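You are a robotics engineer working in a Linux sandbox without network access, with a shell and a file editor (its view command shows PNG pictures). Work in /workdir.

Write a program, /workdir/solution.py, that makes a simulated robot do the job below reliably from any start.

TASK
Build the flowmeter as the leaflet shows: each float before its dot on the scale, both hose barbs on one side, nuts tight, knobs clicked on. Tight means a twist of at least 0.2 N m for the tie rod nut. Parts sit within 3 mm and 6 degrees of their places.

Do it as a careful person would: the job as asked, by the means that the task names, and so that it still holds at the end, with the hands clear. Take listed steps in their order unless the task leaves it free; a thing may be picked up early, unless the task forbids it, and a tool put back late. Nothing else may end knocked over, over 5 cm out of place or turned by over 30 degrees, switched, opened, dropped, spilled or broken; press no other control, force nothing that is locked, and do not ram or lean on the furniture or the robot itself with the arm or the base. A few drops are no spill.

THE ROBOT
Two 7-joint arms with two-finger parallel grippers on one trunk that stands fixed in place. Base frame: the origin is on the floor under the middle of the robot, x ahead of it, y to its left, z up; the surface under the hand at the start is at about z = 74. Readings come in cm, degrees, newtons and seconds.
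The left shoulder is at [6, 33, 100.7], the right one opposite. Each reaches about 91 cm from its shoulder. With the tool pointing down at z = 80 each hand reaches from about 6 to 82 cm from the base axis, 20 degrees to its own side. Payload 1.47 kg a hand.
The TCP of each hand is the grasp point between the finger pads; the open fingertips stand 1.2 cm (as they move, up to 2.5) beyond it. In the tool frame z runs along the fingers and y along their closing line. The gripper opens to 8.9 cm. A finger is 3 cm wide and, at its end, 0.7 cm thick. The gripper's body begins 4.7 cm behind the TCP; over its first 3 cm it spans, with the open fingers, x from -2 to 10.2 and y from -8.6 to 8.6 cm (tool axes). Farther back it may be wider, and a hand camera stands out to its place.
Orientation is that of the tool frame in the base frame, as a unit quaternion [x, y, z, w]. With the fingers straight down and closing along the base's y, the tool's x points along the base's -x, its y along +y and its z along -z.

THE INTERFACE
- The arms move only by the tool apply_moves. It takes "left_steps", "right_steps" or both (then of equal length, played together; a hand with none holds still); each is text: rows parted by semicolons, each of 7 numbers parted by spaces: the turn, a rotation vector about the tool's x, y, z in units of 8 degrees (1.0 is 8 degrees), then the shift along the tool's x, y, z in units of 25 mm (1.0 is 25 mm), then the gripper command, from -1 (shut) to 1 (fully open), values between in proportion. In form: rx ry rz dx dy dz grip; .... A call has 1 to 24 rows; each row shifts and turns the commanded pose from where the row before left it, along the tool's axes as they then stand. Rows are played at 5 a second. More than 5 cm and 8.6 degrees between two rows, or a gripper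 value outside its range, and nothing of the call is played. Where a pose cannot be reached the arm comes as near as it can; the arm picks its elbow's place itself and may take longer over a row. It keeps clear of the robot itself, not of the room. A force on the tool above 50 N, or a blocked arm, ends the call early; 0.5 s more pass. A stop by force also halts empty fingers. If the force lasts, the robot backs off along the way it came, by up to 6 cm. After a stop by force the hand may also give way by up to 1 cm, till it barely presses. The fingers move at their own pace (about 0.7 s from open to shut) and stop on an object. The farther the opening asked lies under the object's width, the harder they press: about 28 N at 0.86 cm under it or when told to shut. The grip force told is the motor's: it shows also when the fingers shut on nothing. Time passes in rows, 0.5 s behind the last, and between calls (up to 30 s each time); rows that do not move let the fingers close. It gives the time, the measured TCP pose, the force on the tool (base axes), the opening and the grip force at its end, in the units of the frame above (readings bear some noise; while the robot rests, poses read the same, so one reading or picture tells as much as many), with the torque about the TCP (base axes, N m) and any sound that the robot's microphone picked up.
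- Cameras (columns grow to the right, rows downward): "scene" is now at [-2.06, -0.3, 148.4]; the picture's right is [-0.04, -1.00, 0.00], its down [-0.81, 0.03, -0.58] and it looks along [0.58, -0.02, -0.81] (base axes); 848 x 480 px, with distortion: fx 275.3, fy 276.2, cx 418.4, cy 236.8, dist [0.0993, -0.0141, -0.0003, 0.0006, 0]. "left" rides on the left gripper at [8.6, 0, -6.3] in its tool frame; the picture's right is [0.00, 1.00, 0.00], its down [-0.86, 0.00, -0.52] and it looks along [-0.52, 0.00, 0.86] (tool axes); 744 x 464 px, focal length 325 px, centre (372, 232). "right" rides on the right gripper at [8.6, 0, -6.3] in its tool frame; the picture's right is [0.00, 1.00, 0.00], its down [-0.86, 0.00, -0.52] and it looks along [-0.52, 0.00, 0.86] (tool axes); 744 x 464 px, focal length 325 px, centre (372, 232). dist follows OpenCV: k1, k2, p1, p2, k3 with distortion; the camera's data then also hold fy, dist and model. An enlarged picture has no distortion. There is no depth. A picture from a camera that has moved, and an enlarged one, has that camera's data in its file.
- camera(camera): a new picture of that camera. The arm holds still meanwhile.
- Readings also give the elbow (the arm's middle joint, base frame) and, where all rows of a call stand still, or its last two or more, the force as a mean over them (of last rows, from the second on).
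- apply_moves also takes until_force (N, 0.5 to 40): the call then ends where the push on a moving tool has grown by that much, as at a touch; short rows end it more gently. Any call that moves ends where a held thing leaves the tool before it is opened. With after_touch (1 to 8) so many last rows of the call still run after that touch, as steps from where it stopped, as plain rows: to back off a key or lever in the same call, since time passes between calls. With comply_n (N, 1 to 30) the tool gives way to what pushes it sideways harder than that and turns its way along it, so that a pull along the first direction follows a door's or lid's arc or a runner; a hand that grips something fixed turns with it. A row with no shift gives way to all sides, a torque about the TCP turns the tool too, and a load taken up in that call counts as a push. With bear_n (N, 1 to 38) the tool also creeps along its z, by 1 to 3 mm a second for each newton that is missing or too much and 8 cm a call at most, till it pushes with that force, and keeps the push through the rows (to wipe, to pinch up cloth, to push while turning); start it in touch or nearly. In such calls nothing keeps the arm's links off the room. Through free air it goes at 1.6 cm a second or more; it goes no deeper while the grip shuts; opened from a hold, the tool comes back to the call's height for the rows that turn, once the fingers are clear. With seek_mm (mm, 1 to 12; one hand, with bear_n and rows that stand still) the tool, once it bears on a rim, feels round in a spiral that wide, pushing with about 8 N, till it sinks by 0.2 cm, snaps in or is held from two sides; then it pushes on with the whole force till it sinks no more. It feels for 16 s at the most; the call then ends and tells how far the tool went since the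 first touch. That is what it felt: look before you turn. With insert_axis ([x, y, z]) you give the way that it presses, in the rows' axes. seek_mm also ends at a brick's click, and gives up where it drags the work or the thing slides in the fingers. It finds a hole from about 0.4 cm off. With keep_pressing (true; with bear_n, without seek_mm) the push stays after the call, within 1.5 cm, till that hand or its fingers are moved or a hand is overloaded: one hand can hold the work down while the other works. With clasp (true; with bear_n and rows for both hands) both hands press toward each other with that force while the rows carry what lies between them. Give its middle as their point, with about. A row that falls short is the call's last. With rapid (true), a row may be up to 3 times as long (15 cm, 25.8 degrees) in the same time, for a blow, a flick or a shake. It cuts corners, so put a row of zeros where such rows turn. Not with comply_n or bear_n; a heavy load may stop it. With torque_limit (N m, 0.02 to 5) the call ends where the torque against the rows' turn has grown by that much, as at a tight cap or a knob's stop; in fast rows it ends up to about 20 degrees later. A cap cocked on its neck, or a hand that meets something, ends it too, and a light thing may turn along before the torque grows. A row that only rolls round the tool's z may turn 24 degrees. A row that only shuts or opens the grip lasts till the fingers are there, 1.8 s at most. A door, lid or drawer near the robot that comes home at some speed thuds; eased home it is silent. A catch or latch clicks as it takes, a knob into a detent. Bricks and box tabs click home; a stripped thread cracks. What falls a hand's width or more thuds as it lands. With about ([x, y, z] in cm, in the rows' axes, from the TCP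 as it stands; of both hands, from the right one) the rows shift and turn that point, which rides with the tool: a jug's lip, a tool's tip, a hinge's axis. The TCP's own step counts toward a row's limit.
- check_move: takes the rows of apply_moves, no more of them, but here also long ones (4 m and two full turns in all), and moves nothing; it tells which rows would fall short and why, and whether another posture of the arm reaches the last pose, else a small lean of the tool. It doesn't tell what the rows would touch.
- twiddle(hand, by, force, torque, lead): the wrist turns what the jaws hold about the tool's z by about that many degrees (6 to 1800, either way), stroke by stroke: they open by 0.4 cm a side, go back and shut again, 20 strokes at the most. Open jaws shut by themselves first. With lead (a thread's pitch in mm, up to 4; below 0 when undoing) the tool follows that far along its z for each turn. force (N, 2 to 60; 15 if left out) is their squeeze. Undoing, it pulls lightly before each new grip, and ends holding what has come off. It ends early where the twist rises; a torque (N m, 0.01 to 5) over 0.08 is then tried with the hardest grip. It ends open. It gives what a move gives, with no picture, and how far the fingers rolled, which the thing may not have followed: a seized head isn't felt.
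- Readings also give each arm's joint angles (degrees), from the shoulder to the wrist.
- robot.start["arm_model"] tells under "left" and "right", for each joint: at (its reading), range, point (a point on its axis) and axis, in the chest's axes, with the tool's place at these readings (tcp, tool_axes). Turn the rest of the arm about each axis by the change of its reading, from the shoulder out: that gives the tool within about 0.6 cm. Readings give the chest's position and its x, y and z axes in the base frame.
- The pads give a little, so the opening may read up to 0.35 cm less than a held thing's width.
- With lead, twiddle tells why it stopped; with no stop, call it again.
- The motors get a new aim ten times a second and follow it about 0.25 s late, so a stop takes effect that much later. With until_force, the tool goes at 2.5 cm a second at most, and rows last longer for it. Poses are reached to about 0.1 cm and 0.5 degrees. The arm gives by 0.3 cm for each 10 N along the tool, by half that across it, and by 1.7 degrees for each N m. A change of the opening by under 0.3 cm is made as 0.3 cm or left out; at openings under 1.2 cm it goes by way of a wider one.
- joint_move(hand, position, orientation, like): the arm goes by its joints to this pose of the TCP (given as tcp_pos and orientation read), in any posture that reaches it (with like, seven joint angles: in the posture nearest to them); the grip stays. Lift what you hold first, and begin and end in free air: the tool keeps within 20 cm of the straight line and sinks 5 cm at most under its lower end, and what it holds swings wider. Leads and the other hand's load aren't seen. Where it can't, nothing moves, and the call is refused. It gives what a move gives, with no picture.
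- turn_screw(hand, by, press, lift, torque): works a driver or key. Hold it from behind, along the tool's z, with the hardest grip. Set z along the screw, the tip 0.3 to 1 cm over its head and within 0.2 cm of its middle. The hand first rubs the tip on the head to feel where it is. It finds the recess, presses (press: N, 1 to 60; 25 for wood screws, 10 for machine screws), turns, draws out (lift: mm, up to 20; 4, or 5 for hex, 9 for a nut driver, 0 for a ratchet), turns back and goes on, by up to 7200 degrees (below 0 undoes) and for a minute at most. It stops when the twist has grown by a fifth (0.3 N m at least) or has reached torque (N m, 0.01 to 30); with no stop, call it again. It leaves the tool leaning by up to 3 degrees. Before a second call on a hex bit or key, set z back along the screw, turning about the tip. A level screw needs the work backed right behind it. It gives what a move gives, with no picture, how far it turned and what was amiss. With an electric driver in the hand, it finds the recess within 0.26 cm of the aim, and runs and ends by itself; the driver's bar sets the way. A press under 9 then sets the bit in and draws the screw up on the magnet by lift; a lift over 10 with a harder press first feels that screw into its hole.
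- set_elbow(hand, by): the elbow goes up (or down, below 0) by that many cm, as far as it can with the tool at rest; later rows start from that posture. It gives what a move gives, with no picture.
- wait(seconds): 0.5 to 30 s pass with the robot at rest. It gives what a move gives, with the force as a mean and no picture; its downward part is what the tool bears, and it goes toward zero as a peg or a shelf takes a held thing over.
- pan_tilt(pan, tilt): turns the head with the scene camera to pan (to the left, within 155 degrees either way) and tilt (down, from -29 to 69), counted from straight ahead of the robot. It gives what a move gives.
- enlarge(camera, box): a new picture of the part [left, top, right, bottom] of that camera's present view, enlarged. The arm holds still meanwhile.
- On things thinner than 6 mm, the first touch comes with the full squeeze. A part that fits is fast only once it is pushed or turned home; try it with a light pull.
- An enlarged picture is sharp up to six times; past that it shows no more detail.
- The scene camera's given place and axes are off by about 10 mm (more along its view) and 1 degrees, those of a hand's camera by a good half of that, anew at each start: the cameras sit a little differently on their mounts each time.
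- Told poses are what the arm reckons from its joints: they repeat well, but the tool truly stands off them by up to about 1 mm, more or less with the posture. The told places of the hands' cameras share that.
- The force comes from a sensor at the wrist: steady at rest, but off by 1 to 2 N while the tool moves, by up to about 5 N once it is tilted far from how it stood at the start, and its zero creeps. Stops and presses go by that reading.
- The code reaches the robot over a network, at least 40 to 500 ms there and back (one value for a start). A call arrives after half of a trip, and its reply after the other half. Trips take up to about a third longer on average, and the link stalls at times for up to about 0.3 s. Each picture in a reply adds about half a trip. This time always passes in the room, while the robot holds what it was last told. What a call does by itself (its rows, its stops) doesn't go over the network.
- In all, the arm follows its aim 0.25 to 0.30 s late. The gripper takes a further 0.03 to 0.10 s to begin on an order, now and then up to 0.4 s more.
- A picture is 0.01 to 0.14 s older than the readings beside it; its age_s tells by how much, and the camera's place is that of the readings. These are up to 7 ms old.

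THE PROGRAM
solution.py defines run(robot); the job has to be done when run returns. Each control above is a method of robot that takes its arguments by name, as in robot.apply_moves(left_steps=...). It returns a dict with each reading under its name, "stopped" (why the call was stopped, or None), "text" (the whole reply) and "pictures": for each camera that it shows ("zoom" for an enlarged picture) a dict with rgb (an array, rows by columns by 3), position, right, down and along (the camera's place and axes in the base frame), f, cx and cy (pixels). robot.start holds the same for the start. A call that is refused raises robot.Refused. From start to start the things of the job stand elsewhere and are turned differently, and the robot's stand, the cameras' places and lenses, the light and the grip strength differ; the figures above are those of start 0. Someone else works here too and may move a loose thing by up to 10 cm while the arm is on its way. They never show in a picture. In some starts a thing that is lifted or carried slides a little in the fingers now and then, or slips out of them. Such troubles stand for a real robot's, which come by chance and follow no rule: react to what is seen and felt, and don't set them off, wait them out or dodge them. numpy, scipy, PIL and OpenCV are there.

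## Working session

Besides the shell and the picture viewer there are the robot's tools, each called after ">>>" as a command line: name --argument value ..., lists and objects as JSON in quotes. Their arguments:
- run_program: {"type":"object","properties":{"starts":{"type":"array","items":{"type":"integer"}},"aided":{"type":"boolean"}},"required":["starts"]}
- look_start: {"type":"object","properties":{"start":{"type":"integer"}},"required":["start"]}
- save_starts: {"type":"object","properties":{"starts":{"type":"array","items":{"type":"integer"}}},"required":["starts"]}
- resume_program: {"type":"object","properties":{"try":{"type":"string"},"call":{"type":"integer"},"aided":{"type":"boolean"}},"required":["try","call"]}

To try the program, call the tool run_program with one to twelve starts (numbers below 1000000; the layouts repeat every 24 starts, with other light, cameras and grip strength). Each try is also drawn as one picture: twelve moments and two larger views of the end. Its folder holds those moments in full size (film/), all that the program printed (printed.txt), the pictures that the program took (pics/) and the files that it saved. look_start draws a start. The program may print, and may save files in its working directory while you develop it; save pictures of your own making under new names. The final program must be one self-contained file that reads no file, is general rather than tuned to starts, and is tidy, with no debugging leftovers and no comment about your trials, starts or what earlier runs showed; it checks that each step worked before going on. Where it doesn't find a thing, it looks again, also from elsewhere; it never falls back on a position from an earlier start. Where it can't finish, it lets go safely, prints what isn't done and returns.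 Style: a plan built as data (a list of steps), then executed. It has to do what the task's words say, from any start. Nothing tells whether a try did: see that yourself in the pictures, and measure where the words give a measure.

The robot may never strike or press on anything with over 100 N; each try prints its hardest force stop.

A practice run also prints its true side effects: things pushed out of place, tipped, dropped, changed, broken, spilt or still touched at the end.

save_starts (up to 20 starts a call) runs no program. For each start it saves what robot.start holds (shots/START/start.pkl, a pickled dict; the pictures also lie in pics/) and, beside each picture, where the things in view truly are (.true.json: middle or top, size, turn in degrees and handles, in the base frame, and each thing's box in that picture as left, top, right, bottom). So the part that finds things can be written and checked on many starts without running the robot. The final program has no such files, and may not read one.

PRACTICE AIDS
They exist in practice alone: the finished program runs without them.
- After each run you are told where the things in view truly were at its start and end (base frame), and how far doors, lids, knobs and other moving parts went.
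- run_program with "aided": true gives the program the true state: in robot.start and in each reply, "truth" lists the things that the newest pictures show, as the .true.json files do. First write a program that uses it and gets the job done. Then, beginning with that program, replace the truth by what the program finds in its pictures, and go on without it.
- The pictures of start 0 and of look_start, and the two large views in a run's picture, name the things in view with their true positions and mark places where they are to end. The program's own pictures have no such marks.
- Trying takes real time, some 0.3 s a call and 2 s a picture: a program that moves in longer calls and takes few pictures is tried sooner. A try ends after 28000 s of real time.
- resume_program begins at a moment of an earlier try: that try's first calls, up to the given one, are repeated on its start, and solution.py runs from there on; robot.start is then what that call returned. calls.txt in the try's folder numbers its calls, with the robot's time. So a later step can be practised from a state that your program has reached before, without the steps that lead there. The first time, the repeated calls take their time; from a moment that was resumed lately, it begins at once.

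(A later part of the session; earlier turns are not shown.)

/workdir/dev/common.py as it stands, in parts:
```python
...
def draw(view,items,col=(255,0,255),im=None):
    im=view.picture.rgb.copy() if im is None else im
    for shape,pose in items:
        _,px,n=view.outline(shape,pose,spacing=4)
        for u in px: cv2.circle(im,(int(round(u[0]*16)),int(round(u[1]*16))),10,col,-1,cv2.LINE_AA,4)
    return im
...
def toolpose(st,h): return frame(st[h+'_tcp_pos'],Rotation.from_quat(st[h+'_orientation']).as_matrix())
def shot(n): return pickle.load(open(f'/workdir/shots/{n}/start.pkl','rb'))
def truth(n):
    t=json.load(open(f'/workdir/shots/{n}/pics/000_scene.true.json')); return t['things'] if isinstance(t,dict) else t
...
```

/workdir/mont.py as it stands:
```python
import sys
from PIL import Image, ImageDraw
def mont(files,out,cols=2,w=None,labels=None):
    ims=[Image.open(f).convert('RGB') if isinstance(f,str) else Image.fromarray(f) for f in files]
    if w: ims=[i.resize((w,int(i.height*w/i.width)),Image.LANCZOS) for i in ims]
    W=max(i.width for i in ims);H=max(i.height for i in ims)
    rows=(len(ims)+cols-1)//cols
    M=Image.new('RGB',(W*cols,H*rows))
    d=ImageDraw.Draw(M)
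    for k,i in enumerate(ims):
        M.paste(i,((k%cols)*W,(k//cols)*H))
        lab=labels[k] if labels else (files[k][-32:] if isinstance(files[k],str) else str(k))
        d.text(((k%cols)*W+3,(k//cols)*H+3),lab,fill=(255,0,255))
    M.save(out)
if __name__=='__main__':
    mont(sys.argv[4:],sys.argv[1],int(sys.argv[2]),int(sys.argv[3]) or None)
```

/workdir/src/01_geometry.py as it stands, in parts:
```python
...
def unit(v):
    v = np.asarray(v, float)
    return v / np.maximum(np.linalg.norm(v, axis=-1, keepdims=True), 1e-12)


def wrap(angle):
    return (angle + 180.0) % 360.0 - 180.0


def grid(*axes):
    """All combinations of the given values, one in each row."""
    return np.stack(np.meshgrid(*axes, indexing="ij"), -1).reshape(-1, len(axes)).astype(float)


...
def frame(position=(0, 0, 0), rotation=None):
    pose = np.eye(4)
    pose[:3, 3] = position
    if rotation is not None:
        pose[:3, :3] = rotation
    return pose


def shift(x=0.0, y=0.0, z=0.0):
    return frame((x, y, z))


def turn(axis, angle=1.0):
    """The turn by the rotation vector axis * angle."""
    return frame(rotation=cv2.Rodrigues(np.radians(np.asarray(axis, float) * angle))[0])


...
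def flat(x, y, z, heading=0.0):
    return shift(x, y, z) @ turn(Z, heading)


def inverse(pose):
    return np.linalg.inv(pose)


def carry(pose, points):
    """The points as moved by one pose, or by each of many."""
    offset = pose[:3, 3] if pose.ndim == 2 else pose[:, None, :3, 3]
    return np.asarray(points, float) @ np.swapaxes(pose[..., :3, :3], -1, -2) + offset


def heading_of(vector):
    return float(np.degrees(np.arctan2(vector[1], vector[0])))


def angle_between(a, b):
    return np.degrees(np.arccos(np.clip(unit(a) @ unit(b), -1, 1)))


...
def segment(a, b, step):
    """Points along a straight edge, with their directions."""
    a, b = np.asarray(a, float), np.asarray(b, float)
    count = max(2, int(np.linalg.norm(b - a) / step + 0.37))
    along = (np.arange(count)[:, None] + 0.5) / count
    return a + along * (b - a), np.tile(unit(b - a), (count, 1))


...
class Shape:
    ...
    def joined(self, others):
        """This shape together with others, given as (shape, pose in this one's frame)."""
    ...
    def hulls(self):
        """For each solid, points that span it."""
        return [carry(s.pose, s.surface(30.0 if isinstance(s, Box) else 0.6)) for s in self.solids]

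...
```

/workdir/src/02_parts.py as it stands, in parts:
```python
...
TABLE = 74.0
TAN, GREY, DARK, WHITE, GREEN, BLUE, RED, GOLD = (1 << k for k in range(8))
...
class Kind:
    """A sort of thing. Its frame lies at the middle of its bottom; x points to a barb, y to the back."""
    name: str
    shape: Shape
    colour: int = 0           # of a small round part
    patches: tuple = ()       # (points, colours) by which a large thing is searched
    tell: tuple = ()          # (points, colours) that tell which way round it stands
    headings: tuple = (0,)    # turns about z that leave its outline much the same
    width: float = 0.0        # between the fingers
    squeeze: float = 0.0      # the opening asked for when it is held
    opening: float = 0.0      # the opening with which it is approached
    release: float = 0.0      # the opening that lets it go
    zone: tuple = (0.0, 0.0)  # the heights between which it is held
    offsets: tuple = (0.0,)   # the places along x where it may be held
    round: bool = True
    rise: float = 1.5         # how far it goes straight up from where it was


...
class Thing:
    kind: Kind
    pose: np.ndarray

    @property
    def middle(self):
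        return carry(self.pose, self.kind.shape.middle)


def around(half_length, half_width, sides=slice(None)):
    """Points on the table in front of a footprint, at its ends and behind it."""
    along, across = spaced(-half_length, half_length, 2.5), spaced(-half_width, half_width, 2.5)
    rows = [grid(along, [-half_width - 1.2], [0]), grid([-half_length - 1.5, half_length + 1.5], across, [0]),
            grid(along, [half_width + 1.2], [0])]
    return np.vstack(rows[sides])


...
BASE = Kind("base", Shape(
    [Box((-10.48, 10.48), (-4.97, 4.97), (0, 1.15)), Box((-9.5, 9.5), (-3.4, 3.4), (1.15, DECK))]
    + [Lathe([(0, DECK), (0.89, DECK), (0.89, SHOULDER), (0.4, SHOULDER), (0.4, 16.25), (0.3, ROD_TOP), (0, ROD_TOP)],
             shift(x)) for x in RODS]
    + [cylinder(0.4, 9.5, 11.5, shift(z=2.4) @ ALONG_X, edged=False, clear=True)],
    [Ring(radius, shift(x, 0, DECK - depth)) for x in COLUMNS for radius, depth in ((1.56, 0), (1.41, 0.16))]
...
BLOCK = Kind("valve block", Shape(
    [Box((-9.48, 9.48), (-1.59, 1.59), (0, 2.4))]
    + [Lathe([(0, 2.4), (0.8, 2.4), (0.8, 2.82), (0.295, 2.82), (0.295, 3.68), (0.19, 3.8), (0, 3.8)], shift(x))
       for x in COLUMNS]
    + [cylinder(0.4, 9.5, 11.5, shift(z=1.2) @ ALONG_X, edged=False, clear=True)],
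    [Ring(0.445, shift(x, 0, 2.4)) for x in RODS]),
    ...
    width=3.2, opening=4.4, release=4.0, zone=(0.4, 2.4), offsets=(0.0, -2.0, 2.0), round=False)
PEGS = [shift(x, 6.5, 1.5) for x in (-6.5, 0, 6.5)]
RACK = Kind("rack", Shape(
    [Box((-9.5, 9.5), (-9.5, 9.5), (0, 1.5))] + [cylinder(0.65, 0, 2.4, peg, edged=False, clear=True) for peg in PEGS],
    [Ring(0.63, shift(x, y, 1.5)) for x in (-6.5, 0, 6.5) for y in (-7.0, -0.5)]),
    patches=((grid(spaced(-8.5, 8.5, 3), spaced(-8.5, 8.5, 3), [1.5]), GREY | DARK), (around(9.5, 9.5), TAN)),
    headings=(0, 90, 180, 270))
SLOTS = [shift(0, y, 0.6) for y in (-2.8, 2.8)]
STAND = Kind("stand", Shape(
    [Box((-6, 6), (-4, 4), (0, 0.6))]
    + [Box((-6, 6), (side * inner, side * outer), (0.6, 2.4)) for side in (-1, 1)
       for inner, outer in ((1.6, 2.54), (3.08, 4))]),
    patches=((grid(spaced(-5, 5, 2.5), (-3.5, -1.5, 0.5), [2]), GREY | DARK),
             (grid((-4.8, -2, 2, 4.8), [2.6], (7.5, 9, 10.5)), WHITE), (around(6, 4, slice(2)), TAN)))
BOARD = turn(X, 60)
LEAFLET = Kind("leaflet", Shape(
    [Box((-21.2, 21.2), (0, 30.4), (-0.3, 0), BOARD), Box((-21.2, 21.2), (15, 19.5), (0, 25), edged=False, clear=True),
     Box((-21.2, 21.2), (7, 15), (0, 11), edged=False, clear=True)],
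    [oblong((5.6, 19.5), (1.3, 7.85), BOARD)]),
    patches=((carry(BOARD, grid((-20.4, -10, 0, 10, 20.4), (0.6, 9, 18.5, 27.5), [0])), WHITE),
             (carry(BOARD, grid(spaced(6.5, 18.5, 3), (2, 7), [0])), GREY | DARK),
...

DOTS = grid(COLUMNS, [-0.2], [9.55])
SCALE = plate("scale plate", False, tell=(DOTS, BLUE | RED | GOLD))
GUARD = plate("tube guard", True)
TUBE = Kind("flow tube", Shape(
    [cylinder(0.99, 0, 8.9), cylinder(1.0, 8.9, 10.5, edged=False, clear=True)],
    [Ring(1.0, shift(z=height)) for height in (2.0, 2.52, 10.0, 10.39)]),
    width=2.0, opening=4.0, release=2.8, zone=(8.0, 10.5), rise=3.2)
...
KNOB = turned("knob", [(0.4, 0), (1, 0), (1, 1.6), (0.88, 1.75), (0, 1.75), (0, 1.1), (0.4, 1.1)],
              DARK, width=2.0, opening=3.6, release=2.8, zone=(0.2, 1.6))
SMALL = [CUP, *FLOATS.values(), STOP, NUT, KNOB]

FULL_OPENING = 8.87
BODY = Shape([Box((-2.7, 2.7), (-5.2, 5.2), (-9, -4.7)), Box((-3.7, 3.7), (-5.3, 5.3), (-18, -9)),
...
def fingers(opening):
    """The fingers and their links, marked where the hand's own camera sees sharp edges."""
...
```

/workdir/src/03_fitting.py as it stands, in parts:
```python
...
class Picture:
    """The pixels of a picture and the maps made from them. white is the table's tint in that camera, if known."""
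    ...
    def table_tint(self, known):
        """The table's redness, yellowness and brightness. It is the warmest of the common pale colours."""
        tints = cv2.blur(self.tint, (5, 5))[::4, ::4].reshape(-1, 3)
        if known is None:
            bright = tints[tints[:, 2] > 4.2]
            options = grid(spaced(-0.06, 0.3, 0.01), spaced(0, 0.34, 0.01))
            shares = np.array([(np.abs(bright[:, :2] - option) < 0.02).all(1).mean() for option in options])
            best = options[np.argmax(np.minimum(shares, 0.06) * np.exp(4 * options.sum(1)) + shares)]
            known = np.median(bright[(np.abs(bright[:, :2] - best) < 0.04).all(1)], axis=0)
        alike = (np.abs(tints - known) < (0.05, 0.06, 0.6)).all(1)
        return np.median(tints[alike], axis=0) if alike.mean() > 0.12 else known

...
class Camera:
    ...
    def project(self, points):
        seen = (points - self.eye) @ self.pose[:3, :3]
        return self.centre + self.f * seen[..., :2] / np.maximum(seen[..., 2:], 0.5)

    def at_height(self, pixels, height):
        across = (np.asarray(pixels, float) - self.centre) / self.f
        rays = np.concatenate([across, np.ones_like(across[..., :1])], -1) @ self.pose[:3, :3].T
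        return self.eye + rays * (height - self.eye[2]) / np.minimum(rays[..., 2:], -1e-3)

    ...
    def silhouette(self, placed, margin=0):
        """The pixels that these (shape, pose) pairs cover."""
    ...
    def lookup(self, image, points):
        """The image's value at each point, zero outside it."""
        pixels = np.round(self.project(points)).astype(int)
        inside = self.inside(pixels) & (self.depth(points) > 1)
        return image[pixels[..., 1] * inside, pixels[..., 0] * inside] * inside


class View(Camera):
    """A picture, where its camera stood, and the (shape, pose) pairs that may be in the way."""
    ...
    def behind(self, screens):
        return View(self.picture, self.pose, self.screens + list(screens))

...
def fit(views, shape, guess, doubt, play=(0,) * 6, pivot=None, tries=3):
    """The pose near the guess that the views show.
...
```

View /workdir/tmp/m.png

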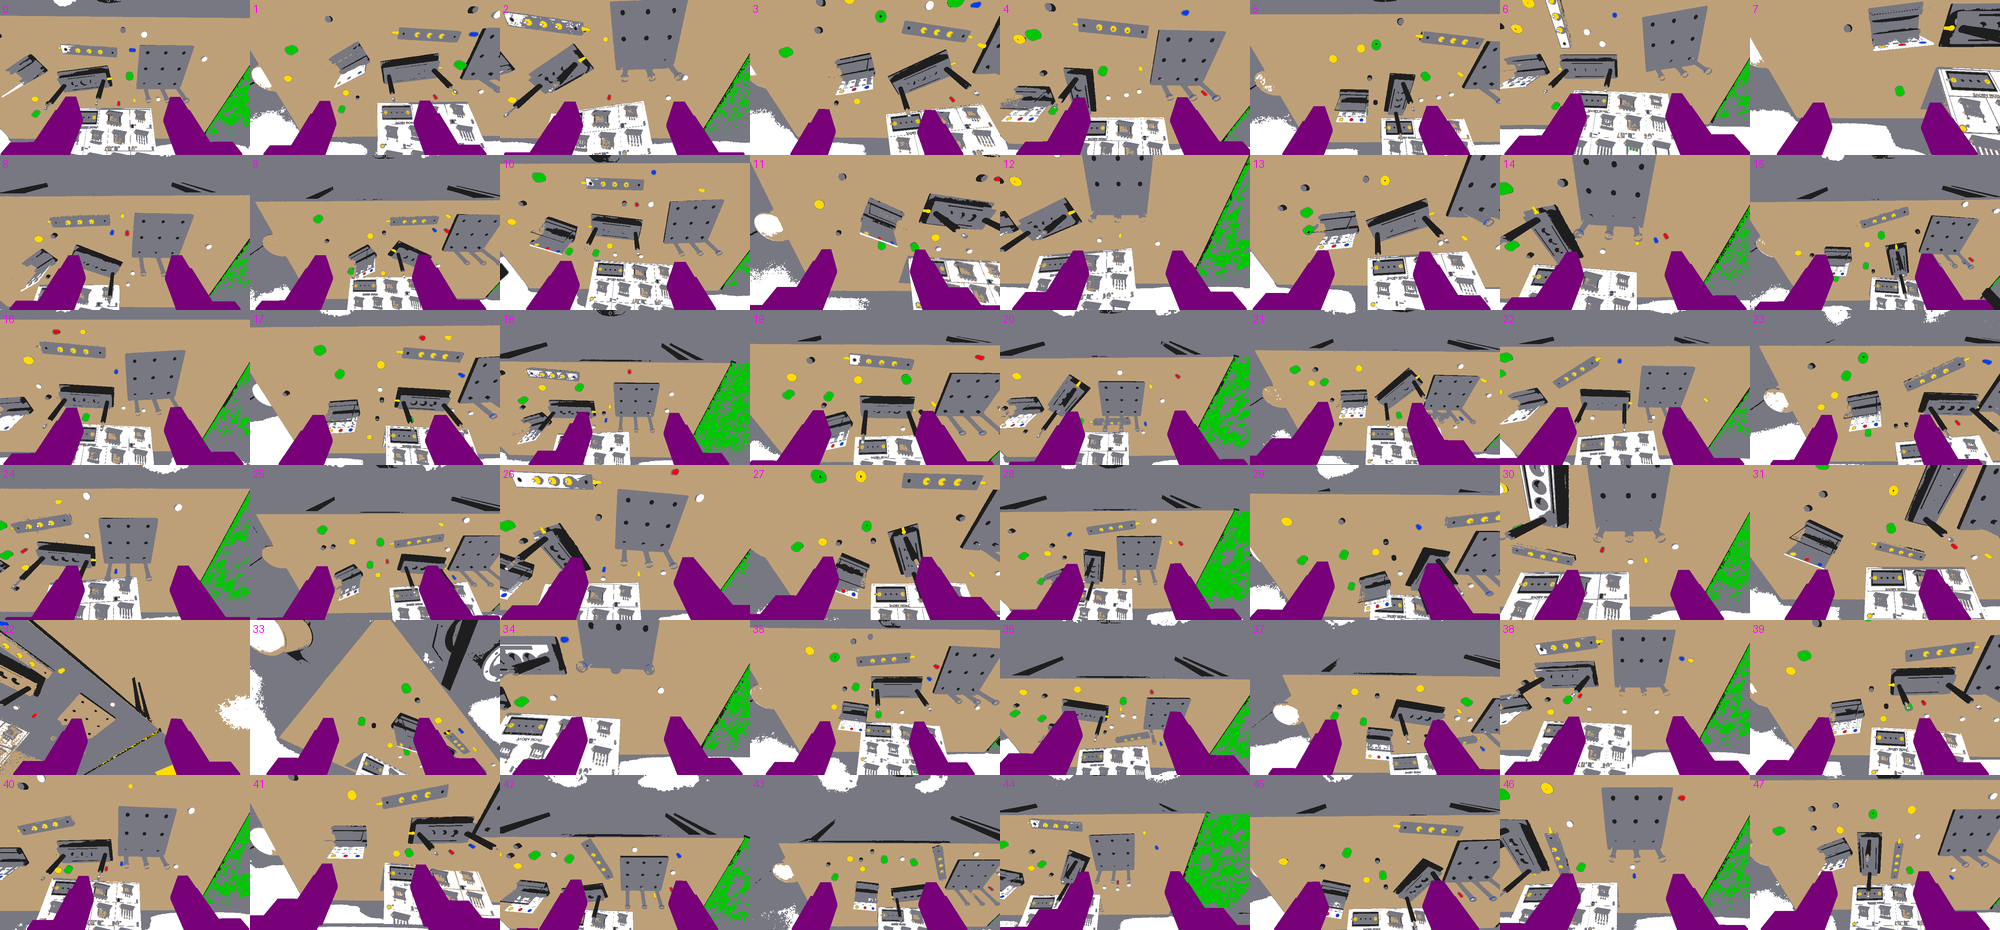

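```bash
cd /workdir; python - <<'E'
p='src/03_fitting.py'; s=open(p).read()
s=s.replace("np.minimum(shares, 0.06) * np.exp(4 * options.sum(1)) + shares)","np.minimum(shares, 0.05) ** 2 * np.exp(6 * options.sum(1)))")
open(p,'w').write(s)
p='src/02_parts.py'; s=open(p).read()
s=s.replace('''    headings: tuple = (0,)    # turns about z that leave its outline much the same
''','''    headings: tuple = (0,)    # turns about z that leave its outline much the same
    holds: tuple = ()         # (kind, pose) of what stands in it at first
''')
s=s.replace('''    kind: Kind
    pose: np.ndarray

    @property''','''    kind: Kind
    pose: np.ndarray
    on: "Thing" = None    # what it stands in or on, if not the table
    seat: "Seat" = None   # where it has been built in
    lost: bool = False    # it is no longer where it was last seen

    @property''')
a=s.index('PEGS = [shift'); b=s.index('DOTS = grid'); c=s.index('FULL_OPENING = ')
mid=s[a:b]; small=s[b:c]
mid=mid.replace("    headings=(0, 90, 180, 270))","    headings=(0, 90, 180, 270), holds=tuple((TUBE, peg) for peg in PEGS))")
mid=mid.replace("SLOTS = [shift(0, y, 0.6) for y in (-2.8, 2.8)]\n","").replace("(around(6, 4, slice(2)), TAN)))","(around(6, 4, slice(2)), TAN)),\n    holds=((GUARD, shift(0, -2.8, 0.6)), (SCALE, shift(0, 2.8, 0.6))))")
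small=small.replace("DARK, width=2.0, opening=3.6, release=2.8, zone=(0.2, 1.6))","DARK | GREY, width=2.0, opening=3.6, release=2.8, zone=(0.2, 1.6))")
s=s[:a]+small.rstrip()+"\n\n"+mid.rstrip()+"\nLARGE = [LEAFLET, RACK, BASE, STAND, BLOCK]\n\n"+s[c:]
open(p,'w').write(s)
E
cat > src/04_finding.py <<'E'


# ---------------------------------------------------------------- finding things

CELL = 0.75
GROUND_SHAPE = (220, 320)
GROUND = grid(CELL * np.arange(GROUND_SHAPE[0]) - 35, CELL * np.arange(GROUND_SHAPE[1]) - 120, [TABLE])
FLAT_DOUBT = np.array([1.0, 1.0, 0, 0, 0, 3.0])


def placed(things):
    return [(thing.kind.shape, thing.pose) for thing in things]


def likely_poses(views, kind, cells, count):
    """Poses on the given cells of the ground at which the colours best suit a large thing."""
    headings = np.arange(0, 360 / len(kind.headings), 6)
    scores = np.ones((len(headings), len(cells)))
    for points, colours in kind.patches:
        heights, layer = np.unique(points[:, 2], return_inverse=True)
        seen = np.array([[view.lookup(view.colours, GROUND + height * Z) for height in heights] for view in views])
        shares = ((((seen & colours) > 0).sum(0) + 0.12) / ((seen > 0).sum(0) + 0.3)).astype(np.float32)
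        for score, heading in zip(scores, headings):
            steps = np.round(carry(turn(Z, heading), points) / CELL).astype(int)
            offsets = layer * len(GROUND) + steps[:, 0] * GROUND_SHAPE[1] + steps[:, 1]
            score *= np.take(shares, cells + offsets[:, None], mode="clip").mean(0)
    poses = []
    for _ in range(count):
        way, cell = np.unravel_index(np.argmax(scores), scores.shape)
        poses.append(flat(*GROUND[cells[cell]], headings[way]))
        near = np.linalg.norm(GROUND[cells] - GROUND[cells[cell]], axis=1) < 2.5
        scores[np.ix_(np.abs(wrap(headings - headings[way])) < 20, near)] = 0
    return poses


def showing(views, kind, pose):
    """In how many of the views, in shares, a thing shows the colour that tells which way round it stands."""
    points, colours = kind.tell
    return sum(((view.lookup(view.picture.colours, carry(pose, points)) & colours) > 0).mean() for view in views)


def blobs(view):
    """The small round parts that stand out from the table, each as (thing standing upright, pixels of its hull)."""
    found, colours = [], view.colours.copy()
    disc = cv2.getStructuringElement(cv2.MORPH_ELLIPSE, (3, 3))
    grain = int(max(1, 0.12 * view.scale(view.at_height(view.size / 2, TABLE))))
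    for colour in dict.fromkeys(kind.colour for kind in SMALL):
        mask = cv2.morphologyEx(((colours & colour) > 0).astype(np.uint8), cv2.MORPH_OPEN, disc, iterations=grain)
        for contour in cv2.findContours(mask, cv2.RETR_EXTERNAL, cv2.CHAIN_APPROX_SIMPLE)[0]:
            hull = cv2.convexHull(contour)
            moments = cv2.moments(hull)
            if moments["m00"] < 10:
                continue
            pixel = np.array([moments["m10"], moments["m01"]]) / moments["m00"]
            things = [Thing(kind, frame(view.at_height(pixel, TABLE + kind.shape.middle[2]) - kind.shape.middle))
                      for kind in SMALL if kind.colour == colour]
            area = moments["m00"] + cv2.arcLength(hull, True) / 2
            misfits = [np.log(area / cv2.contourArea(cv2.convexHull(view.project(
                carry(thing.pose, thing.kind.shape.hulls[0])).astype(np.float32)))) for thing in things]
            best = int(np.argmin(np.abs(misfits)))
            thing, scale = things[best], view.scale(things[best].middle)
            if not -0.9 < misfits[best] < 0.9 or scale < 3.5:
                continue
            rim = np.vstack([segment(a, b, 2)[0] for a, b in zip(hull[:, 0], np.roll(hull[:, 0], 1, 0))])
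            ring = view.at_height(rim + unit(rim - pixel) * (2 + 0.6 * scale), TABLE)
            if (view.lookup(view.colours, ring) == TAN).mean() > 0.55:
                found.append((thing, hull))
                blank = pixel + (hull[:, 0] - pixel) * 1.2 + unit(hull[:, 0] - pixel) * 2
                cv2.fillConvexPoly(colours, np.round(blank).astype(np.int32), 0)
    return found


def resting(kind, stance, x, y, heading=0.0):
    """The pose of a round part that stands (0), lies (90) or stands on its head (180) with its middle over x, y."""
    height = kind.shape.high[0] if stance == 90 else kind.shape.middle[2]
    return flat(x, y, TABLE + height, heading) @ turn(Y, stance) @ frame(-kind.shape.middle)


def stance_of(pose):
    return 90 * round(angle_between(pose[:3, 2], Z) / 90)


def examine(view, thing, hull):
    """Which part a blob in a close view is, and how it rests. Gives (kind, fit), or None."""
    blob = cv2.fillConvexPoly(np.zeros(view.size[::-1], np.uint8), hull, 1) > 0
    pixel, results = view.project(thing.middle), []

    def overlap(kind, pose):
        covered = view.silhouette([(kind.shape, pose)])
        return (covered & blob).sum() / (covered | blob).sum()

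    for kind in (kind for kind in SMALL if kind.colour == thing.kind.colour):
        for stance, odds in ((0, 0.03), (180, 0.0), (90, -0.03)):
            spot = view.at_height(pixel, carry(resting(kind, stance, 0, 0), kind.shape.middle)[2])[:2]
            guesses = [resting(kind, stance, *spot, heading) for heading in range(0, 360 if stance == 90 else 1, 20)]
            guess = max(guesses, key=lambda pose: overlap(kind, pose))
            if overlap(kind, guess) < 0.35:
                continue
            pivot = frame(carry(guess, kind.shape.middle))
            for flip in (0, 180) if stance == 90 else (0,):
                start = pivot @ turn(Z, flip) @ inverse(pivot) @ guess
                found = fit([view], kind.shape, start, (0.4, 0.4, 0, 0, 0, 16 * (stance == 90)),
                            (0, 0, 0.08, 0, 0, 0), pivot, tries=2)
                results.append((found.support + 0.4 * overlap(kind, found.pose) + odds, kind, found))
    _, kind, found = max(results, key=lambda result: result[0], default=(0, None, None))
    return (kind, found) if found and found.support > 0.4 else None


class Bench:
    """What is known of the table and of the things on it."""

    def __init__(self):
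        self.things = []
        self.bare = np.zeros(len(GROUND), bool)
        self.rim = np.array([[0, 0, 1e3]])

    def one(self, kind):
        return next((thing for thing in self.things if thing.kind is kind), None)

    def loose(self, kind):
        return [thing for thing in self.things if thing.kind is kind and not thing.seat
                and not any(other.lost for other in (thing, thing.on) if other)]

    def riders(self, thing):
        return [other for other in self.things if other.on is thing]

    def whole(self, thing):
        """The shape of a thing together with all that stands on it."""
        return thing.kind.shape.joined([(rider.kind.shape, inverse(thing.pose) @ rider.pose)
                                        for rider in self.riders(thing)])

    def move(self, thing, pose):
        for rider in self.riders(thing):
            rider.pose = pose @ inverse(thing.pose) @ rider.pose
        thing.pose, thing.lost = pose, False

    def inland(self, points):
        """How far inside the table's rim each point lies."""
        return -(points[..., :2] @ self.rim[:, :2].T + self.rim[:, 2]).max(-1)

    def cloud(self, without=()):
        return np.vstack([np.zeros((0, 3))] + [carry(thing.pose, thing.kind.shape.cloud)
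                                               for thing in self.things if thing not in without])

    def update(self, views):
        """Takes in wide views of the table as it is now."""
        for view in views:
            self.bare |= (view.lookup(view.colours, GROUND) == TAN) & (view.scale(GROUND) > 3.5)
        solid = cv2.morphologyEx(self.bare.reshape(GROUND_SHAPE).astype(np.uint8), cv2.MORPH_OPEN, np.ones((4, 4)))
        _, labels, stats, _ = cv2.connectedComponentsWithStats(solid)
        if len(stats) < 2:
            return
        self.rim = ConvexHull(GROUND[labels.ravel() == 1 + np.argmax(stats[1:, cv2.CC_STAT_AREA]), :2]).equations
        for kind in LARGE:
            self.locate(kind, views)
        for view in views:
            self.note_small(view)

    def locate(self, kind, views):
        """Confirms a large thing where it was, or else searches for it."""
        known = self.one(kind)
        if known and known.seat:
            return
        others = [thing for thing in self.things if not thing.kind.colour and not thing.lost
                  and known not in (thing, thing.on or thing)]
        views = [view.behind(placed(others)) for view in views]
        shape = self.whole(known) if known else kind.shape.joined([(held.shape, pose) for held, pose in kind.holds])
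        if known and not known.lost:
            found = fit(views, shape, known.pose, FLAT_DOUBT / 2, tries=1)
            if found.support > 0.5 and found.tested > 150:
                self.move(known, found.pose)
            if found.support > 0.4 or found.tested < 150:
                return
            known.lost = True
        fits = []
        for guess in likely_poses(views, kind, np.flatnonzero(self.inland(GROUND) > -3), 3):
            rough = fit(views, shape, guess, 1.5 * FLAT_DOUBT, tries=2)
            fits += [fit(views, shape, rough.pose @ turn(Z, heading), FLAT_DOUBT / 2, tries=1)
                     for heading in kind.headings[1:] if not kind.tell] + [rough]
            if max(found.support for found in fits) > 0.7:
                break
        found = max(fits, key=lambda found: found.support * min(1, found.tested / 150))
        lead = showing(views, kind, found.pose) - showing(views, kind, found.pose @ turn(Z, 180)) if kind.tell else 1
        print("   locate", kind.name, [(round(f.support, 2), f.tested) for f in fits], round(lead, 2))  # DEV
        if found.support < 0.5 or found.tested < 150 or abs(lead) < 0.45:
            return
        pose = found.pose @ turn(Z, 180 * (lead < 0))
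        if known:
            self.move(known, pose)
        else:
            thing = Thing(kind, pose)
            self.things += [thing] + [Thing(held, pose @ place, thing) for held, place in kind.holds]

    def note_small(self, view):
        """Forgets the small parts whose places the view shows bare, and notes those that it shows. Gives its blobs."""
        view = view.behind(placed(thing for thing in self.things if not thing.kind.colour and not thing.lost))
        found = [(thing, hull) for thing, hull in blobs(view) if self.inland(thing.middle) > 0.5]
        for thing in [thing for thing in self.things if thing.kind.colour and not thing.on]:
            core = thing.middle + grid((-0.3, 0, 0.3), (-0.3, 0, 0.3), [0])
            if (view.lookup(view.colours, core) == TAN).all() and view.scale(thing.middle) > 3.5:
                self.things.remove(thing)
        noted = []
        for thing, hull in found:
            same = [other for other in self.things if other.kind.colour and not other.on
                    and np.linalg.norm(other.middle - thing.middle) < 1.6]
            if not (same and same[0].kind.colour == thing.kind.colour
                    and np.linalg.norm(same[0].middle - thing.middle) < 0.6):
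                self.things = [other for other in self.things if other not in same] + [thing]
                same = [thing]
            noted.append((same[0], hull))
        return noted
E
cat > dev/t2.py <<'E'
exec(open('/workdir/dev/common.py').read())
cal=pickle.load(open('tmp/cal0.pkl','rb')); ims=[]
NAME={'flowmeter base':BASE,'valve block':BLOCK,'flow tube':TUBE,'scale plate':SCALE,'tube guard':GUARD,**{k.name:k for k in SMALL}}
for n in map(int,sys.argv[1:]):
    S=shot(n); t=time.time()
    vs=[View(Picture(S['pictures'][h]),toolpose(S,h)@cal[n,h],[(fingers(8.87),toolpose(S,h))]) for h in('left','right')]
    B=Bench(); B.update(vs); out=[]
    for x in truth(n):
        k=NAME.get(x['name'])
        if not k: continue
        c=[th for th in B.things if th.kind is k]
        if not c: out.append(x['name']+':none'); continue
        th=min(c,key=lambda th:np.linalg.norm(th.middle-x['centre'])); e=np.linalg.norm((th.middle-x['centre'])[:2])
        if e>.45 or not k.round and abs(wrap(heading_of(th.pose[:3,0])-x['yaw']))>2: out.append('%s:%.1f/%.0f'%(x['name'],e,wrap(heading_of(th.pose[:3,0])-x['yaw'])))
    print(n,'%.1fs'%(time.time()-t),{k.name[:6]:len(B.loose(k)) for k in SMALL},out,flush=True)
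    for v in vs: ims.append(draw(v,placed(B.things)))
mont(ims,'tmp/m.png',4,500)
E
python dev/t2.py 0 1 2 3 4 5 16 21
```

```text
   locate leaflet [(np.float64(0.7), 317)] 1
   locate rack [(np.float64(0.45), 711), (np.float64(0.53), 795), (np.float64(0.78), 762), (np.float64(0.55), 691)] 1
   locate base [(np.float64(0.67), 1223), (np.float64(0.36), 1257), (np.float64(0.35), 1309)] 2.0
   locate stand [(np.float64(0.76), 1048)] 1
   locate valve block [(np.float64(0.71), 647)] -1.33
0 4.4s {'seal c': 3, 'blue f': 1, 'red fl': 1, 'gold f': 1, 'float ': 3, 'nut': 2, 'knob': 3} ['float stop:0.6/-173', 'float stop:0.5/160']
   locate leaflet [(np.float64(0.62), 280), (np.float64(0.32), 297), (np.float64(0.3), 308)] 1
   locate rack [(np.float64(0.46), 572), (np.float64(0.58), 612), (np.float64(0.82), 663), (np.float64(0.52), 639)] 1
   locate base [(np.float64(0.69), 1298), (np.float64(0.35), 1420), (np.float64(0.49), 1311)] 2.0
   locate stand [(np.float64(0.78), 628)] 1
   locate valve block [(np.float64(0.56), 692), (np.float64(0.43), 695), (np.float64(0.41), 652)] 1.67
1 5.2s {'seal c': 2, 'blue f': 0, 'red fl': 1, 'gold f': 1, 'float ': 1, 'nut': 1, 'knob': 2} ['seal cup:19.3/-110', 'blue float:none', 'float stop:10.4/81', 'float stop:0.5/66', 'float stop:53.3/148']
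   locate leaflet [(np.float64(0.57), 261), (np.float64(0.52), 259), (np.float64(0.25), 320)] 1
   locate rack [(np.float64(0.42), 759), (np.float64(0.55), 846), (np.float64(0.79), 813), (np.float64(0.5), 750)] 1
   locate base [(np.float64(0.7), 1061)] 0.0
   locate stand [(np.float64(0.66), 881), (np.float64(0.39), 894), (np.float64(0.11), 375)] 1
   locate valve block [(np.float64(0.66), 647), (np.float64(0.5), 655), (np.float64(0.5), 641)] -2.0
2 5.1s {'seal c': 3, 'blue f': 1, 'red fl': 0, 'gold f': 1, 'float ': 3, 'nut': 2, 'knob': 3} ['flowmeter base:none', 'float stop:0.6/86', 'red float:none', 'float stop:0.7/-56', 'float stop:0.7/-179']
   locate leaflet [(np.float64(0.61), 342), (np.float64(0.41), 357), (np.float64(0.37), 345)] 1
   locate rack [(np.float64(0.45), 561), (np.float64(0.56), 563), (np.float64(0.89), 549), (np.float64(0.55), 551)] 1
   locate base [(np.float64(0.8), 1132)] -1.67
   locate stand [(np.float64(0.89), 1110)] 1
   locate valve block [(np.float64(0.92), 232)] 0.0
3 3.8s {'seal c': 1, 'blue f': 1, 'red fl': 0, 'gold f': 0, 'float ': 2, 'nut': 1, 'knob': 1} ['seal cup:57.4/153', 'red float:none', 'seal cup:38.5/82', 'gold float:none', 'float stop:15.6/33', 'valve block:none']
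   locate leaflet [(np.float64(0.71), 190)] 1
   locate rack [(np.float64(0.33), 903), (np.float64(0.49), 986), (np.float64(0.77), 922), (np.float64(0.5), 816)] 1
   locate base [(np.float64(0.65), 799), (np.float64(0.4), 851), (np.float64(0.38), 802)] -2.0
   locate stand [(np.float64(0.61), 871), (np.float64(0.16), 161), (np.float64(0.12), 192)] 1
   locate valve block [(np.float64(0.73), 620)] -1.67
4 5.1s {'seal c': 1, 'blue f': 1, 'red fl': 1, 'gold f': 1, 'float ': 3, 'nut': 2, 'knob': 3} ['seal cup:33.4/-155', 'float stop:0.8/64', 'float stop:0.7/168', 'seal cup:26.3/-87', 'float stop:1.0/125']
   locate leaflet [(np.float64(0.74), 284)] 1
   locate rack [(np.float64(0.35), 507), (np.float64(0.57), 500), (np.float64(0.87), 492), (np.float64(0.52), 495)] 1
   locate base [(np.float64(0.71), 1236)] -2.0
   locate stand [(np.float64(0.12), 211), (np.float64(0.07), 541), (np.float64(0.09), 481)] 1
   locate valve block [(np.float64(0.88), 295)] -1.0
5 3.7s {'seal c': 3, 'blue f': 1, 'red fl': 1, 'gold f': 1, 'float ': 3, 'nut': 2, 'knob': 3} ['float stop:0.8/117', 'float stop:0.6/37', 'scale plate:none', 'tube guard:none']
   locate leaflet [(np.float64(0.76), 178)] 1
   locate rack [(np.float64(0.47), 465), (np.float64(0.63), 421), (np.float64(0.41), 476), (np.float64(0.4), 495), (np.float64(0.43), 497), (np.float64(0.48), 457), (np.float64(0.36), 505), (np.float64(0.28), 545), (np.float64(0.36), 378), (np.float64(0.43), 400), (np.float64(0.38), 526), (np.float64(0.41), 498)] 1
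   locate base [(np.float64(0.42), 792), (np.float64(0.34), 723), (np.float64(0.37), 658)] 0.0
   locate stand [(np.float64(0.14), 480), (np.float64(0.08), 495), (np.float64(0.18), 292)] 1
   locate valve block [(np.float64(0.75), 580)] -1.0
16 6.5s {'seal c': 3, 'blue f': 1, 'red fl': 1, 'gold f': 1, 'float ': 3, 'nut': 2, 'knob': 2} ['flowmeter base:none', 'float stop:0.6/154', 'float stop:1.0/71', 'scale plate:none', 'tube guard:none']
   locate leaflet [(np.float64(0.53), 184), (np.float64(0.26), 250), (np.float64(0.54), 149)] 1
   locate rack [(np.float64(0.28), 812), (np.float64(0.35), 831), (np.float64(0.59), 888), (np.float64(0.37), 786), (np.float64(0.39), 833), (np.float64(0.48), 893), (np.float64(0.35), 785), (np.float64(0.29), 814), (np.float64(0.37), 836), (np.float64(0.5), 889), (np.float64(0.36), 784), (np.float64(0.23), 807)] 1
   locate base [(np.float64(0.56), 649), (np.float64(0.45), 690), (np.float64(0.4), 688)] -1.0
   locate stand [(np.float64(0.57), 685), (np.float64(0.42), 733), (np.float64(0.37), 734)] 1
   locate valve block [(np.float64(0.58), 587), (np.float64(0.41), 578), (np.float64(0.26), 136)] 0.0
21 7.3s {'seal c': 3, 'blue f': 1, 'red fl': 1, 'gold f': 0, 'float ': 3, 'nut': 2, 'knob': 4} ['float stop:0.5/-157', 'seal cup:0.5/-125', 'red float:0.9/126', 'seal cup:0.5/-35', 'gold float:none', 'float stop:0.9/22', 'valve block:none']
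```

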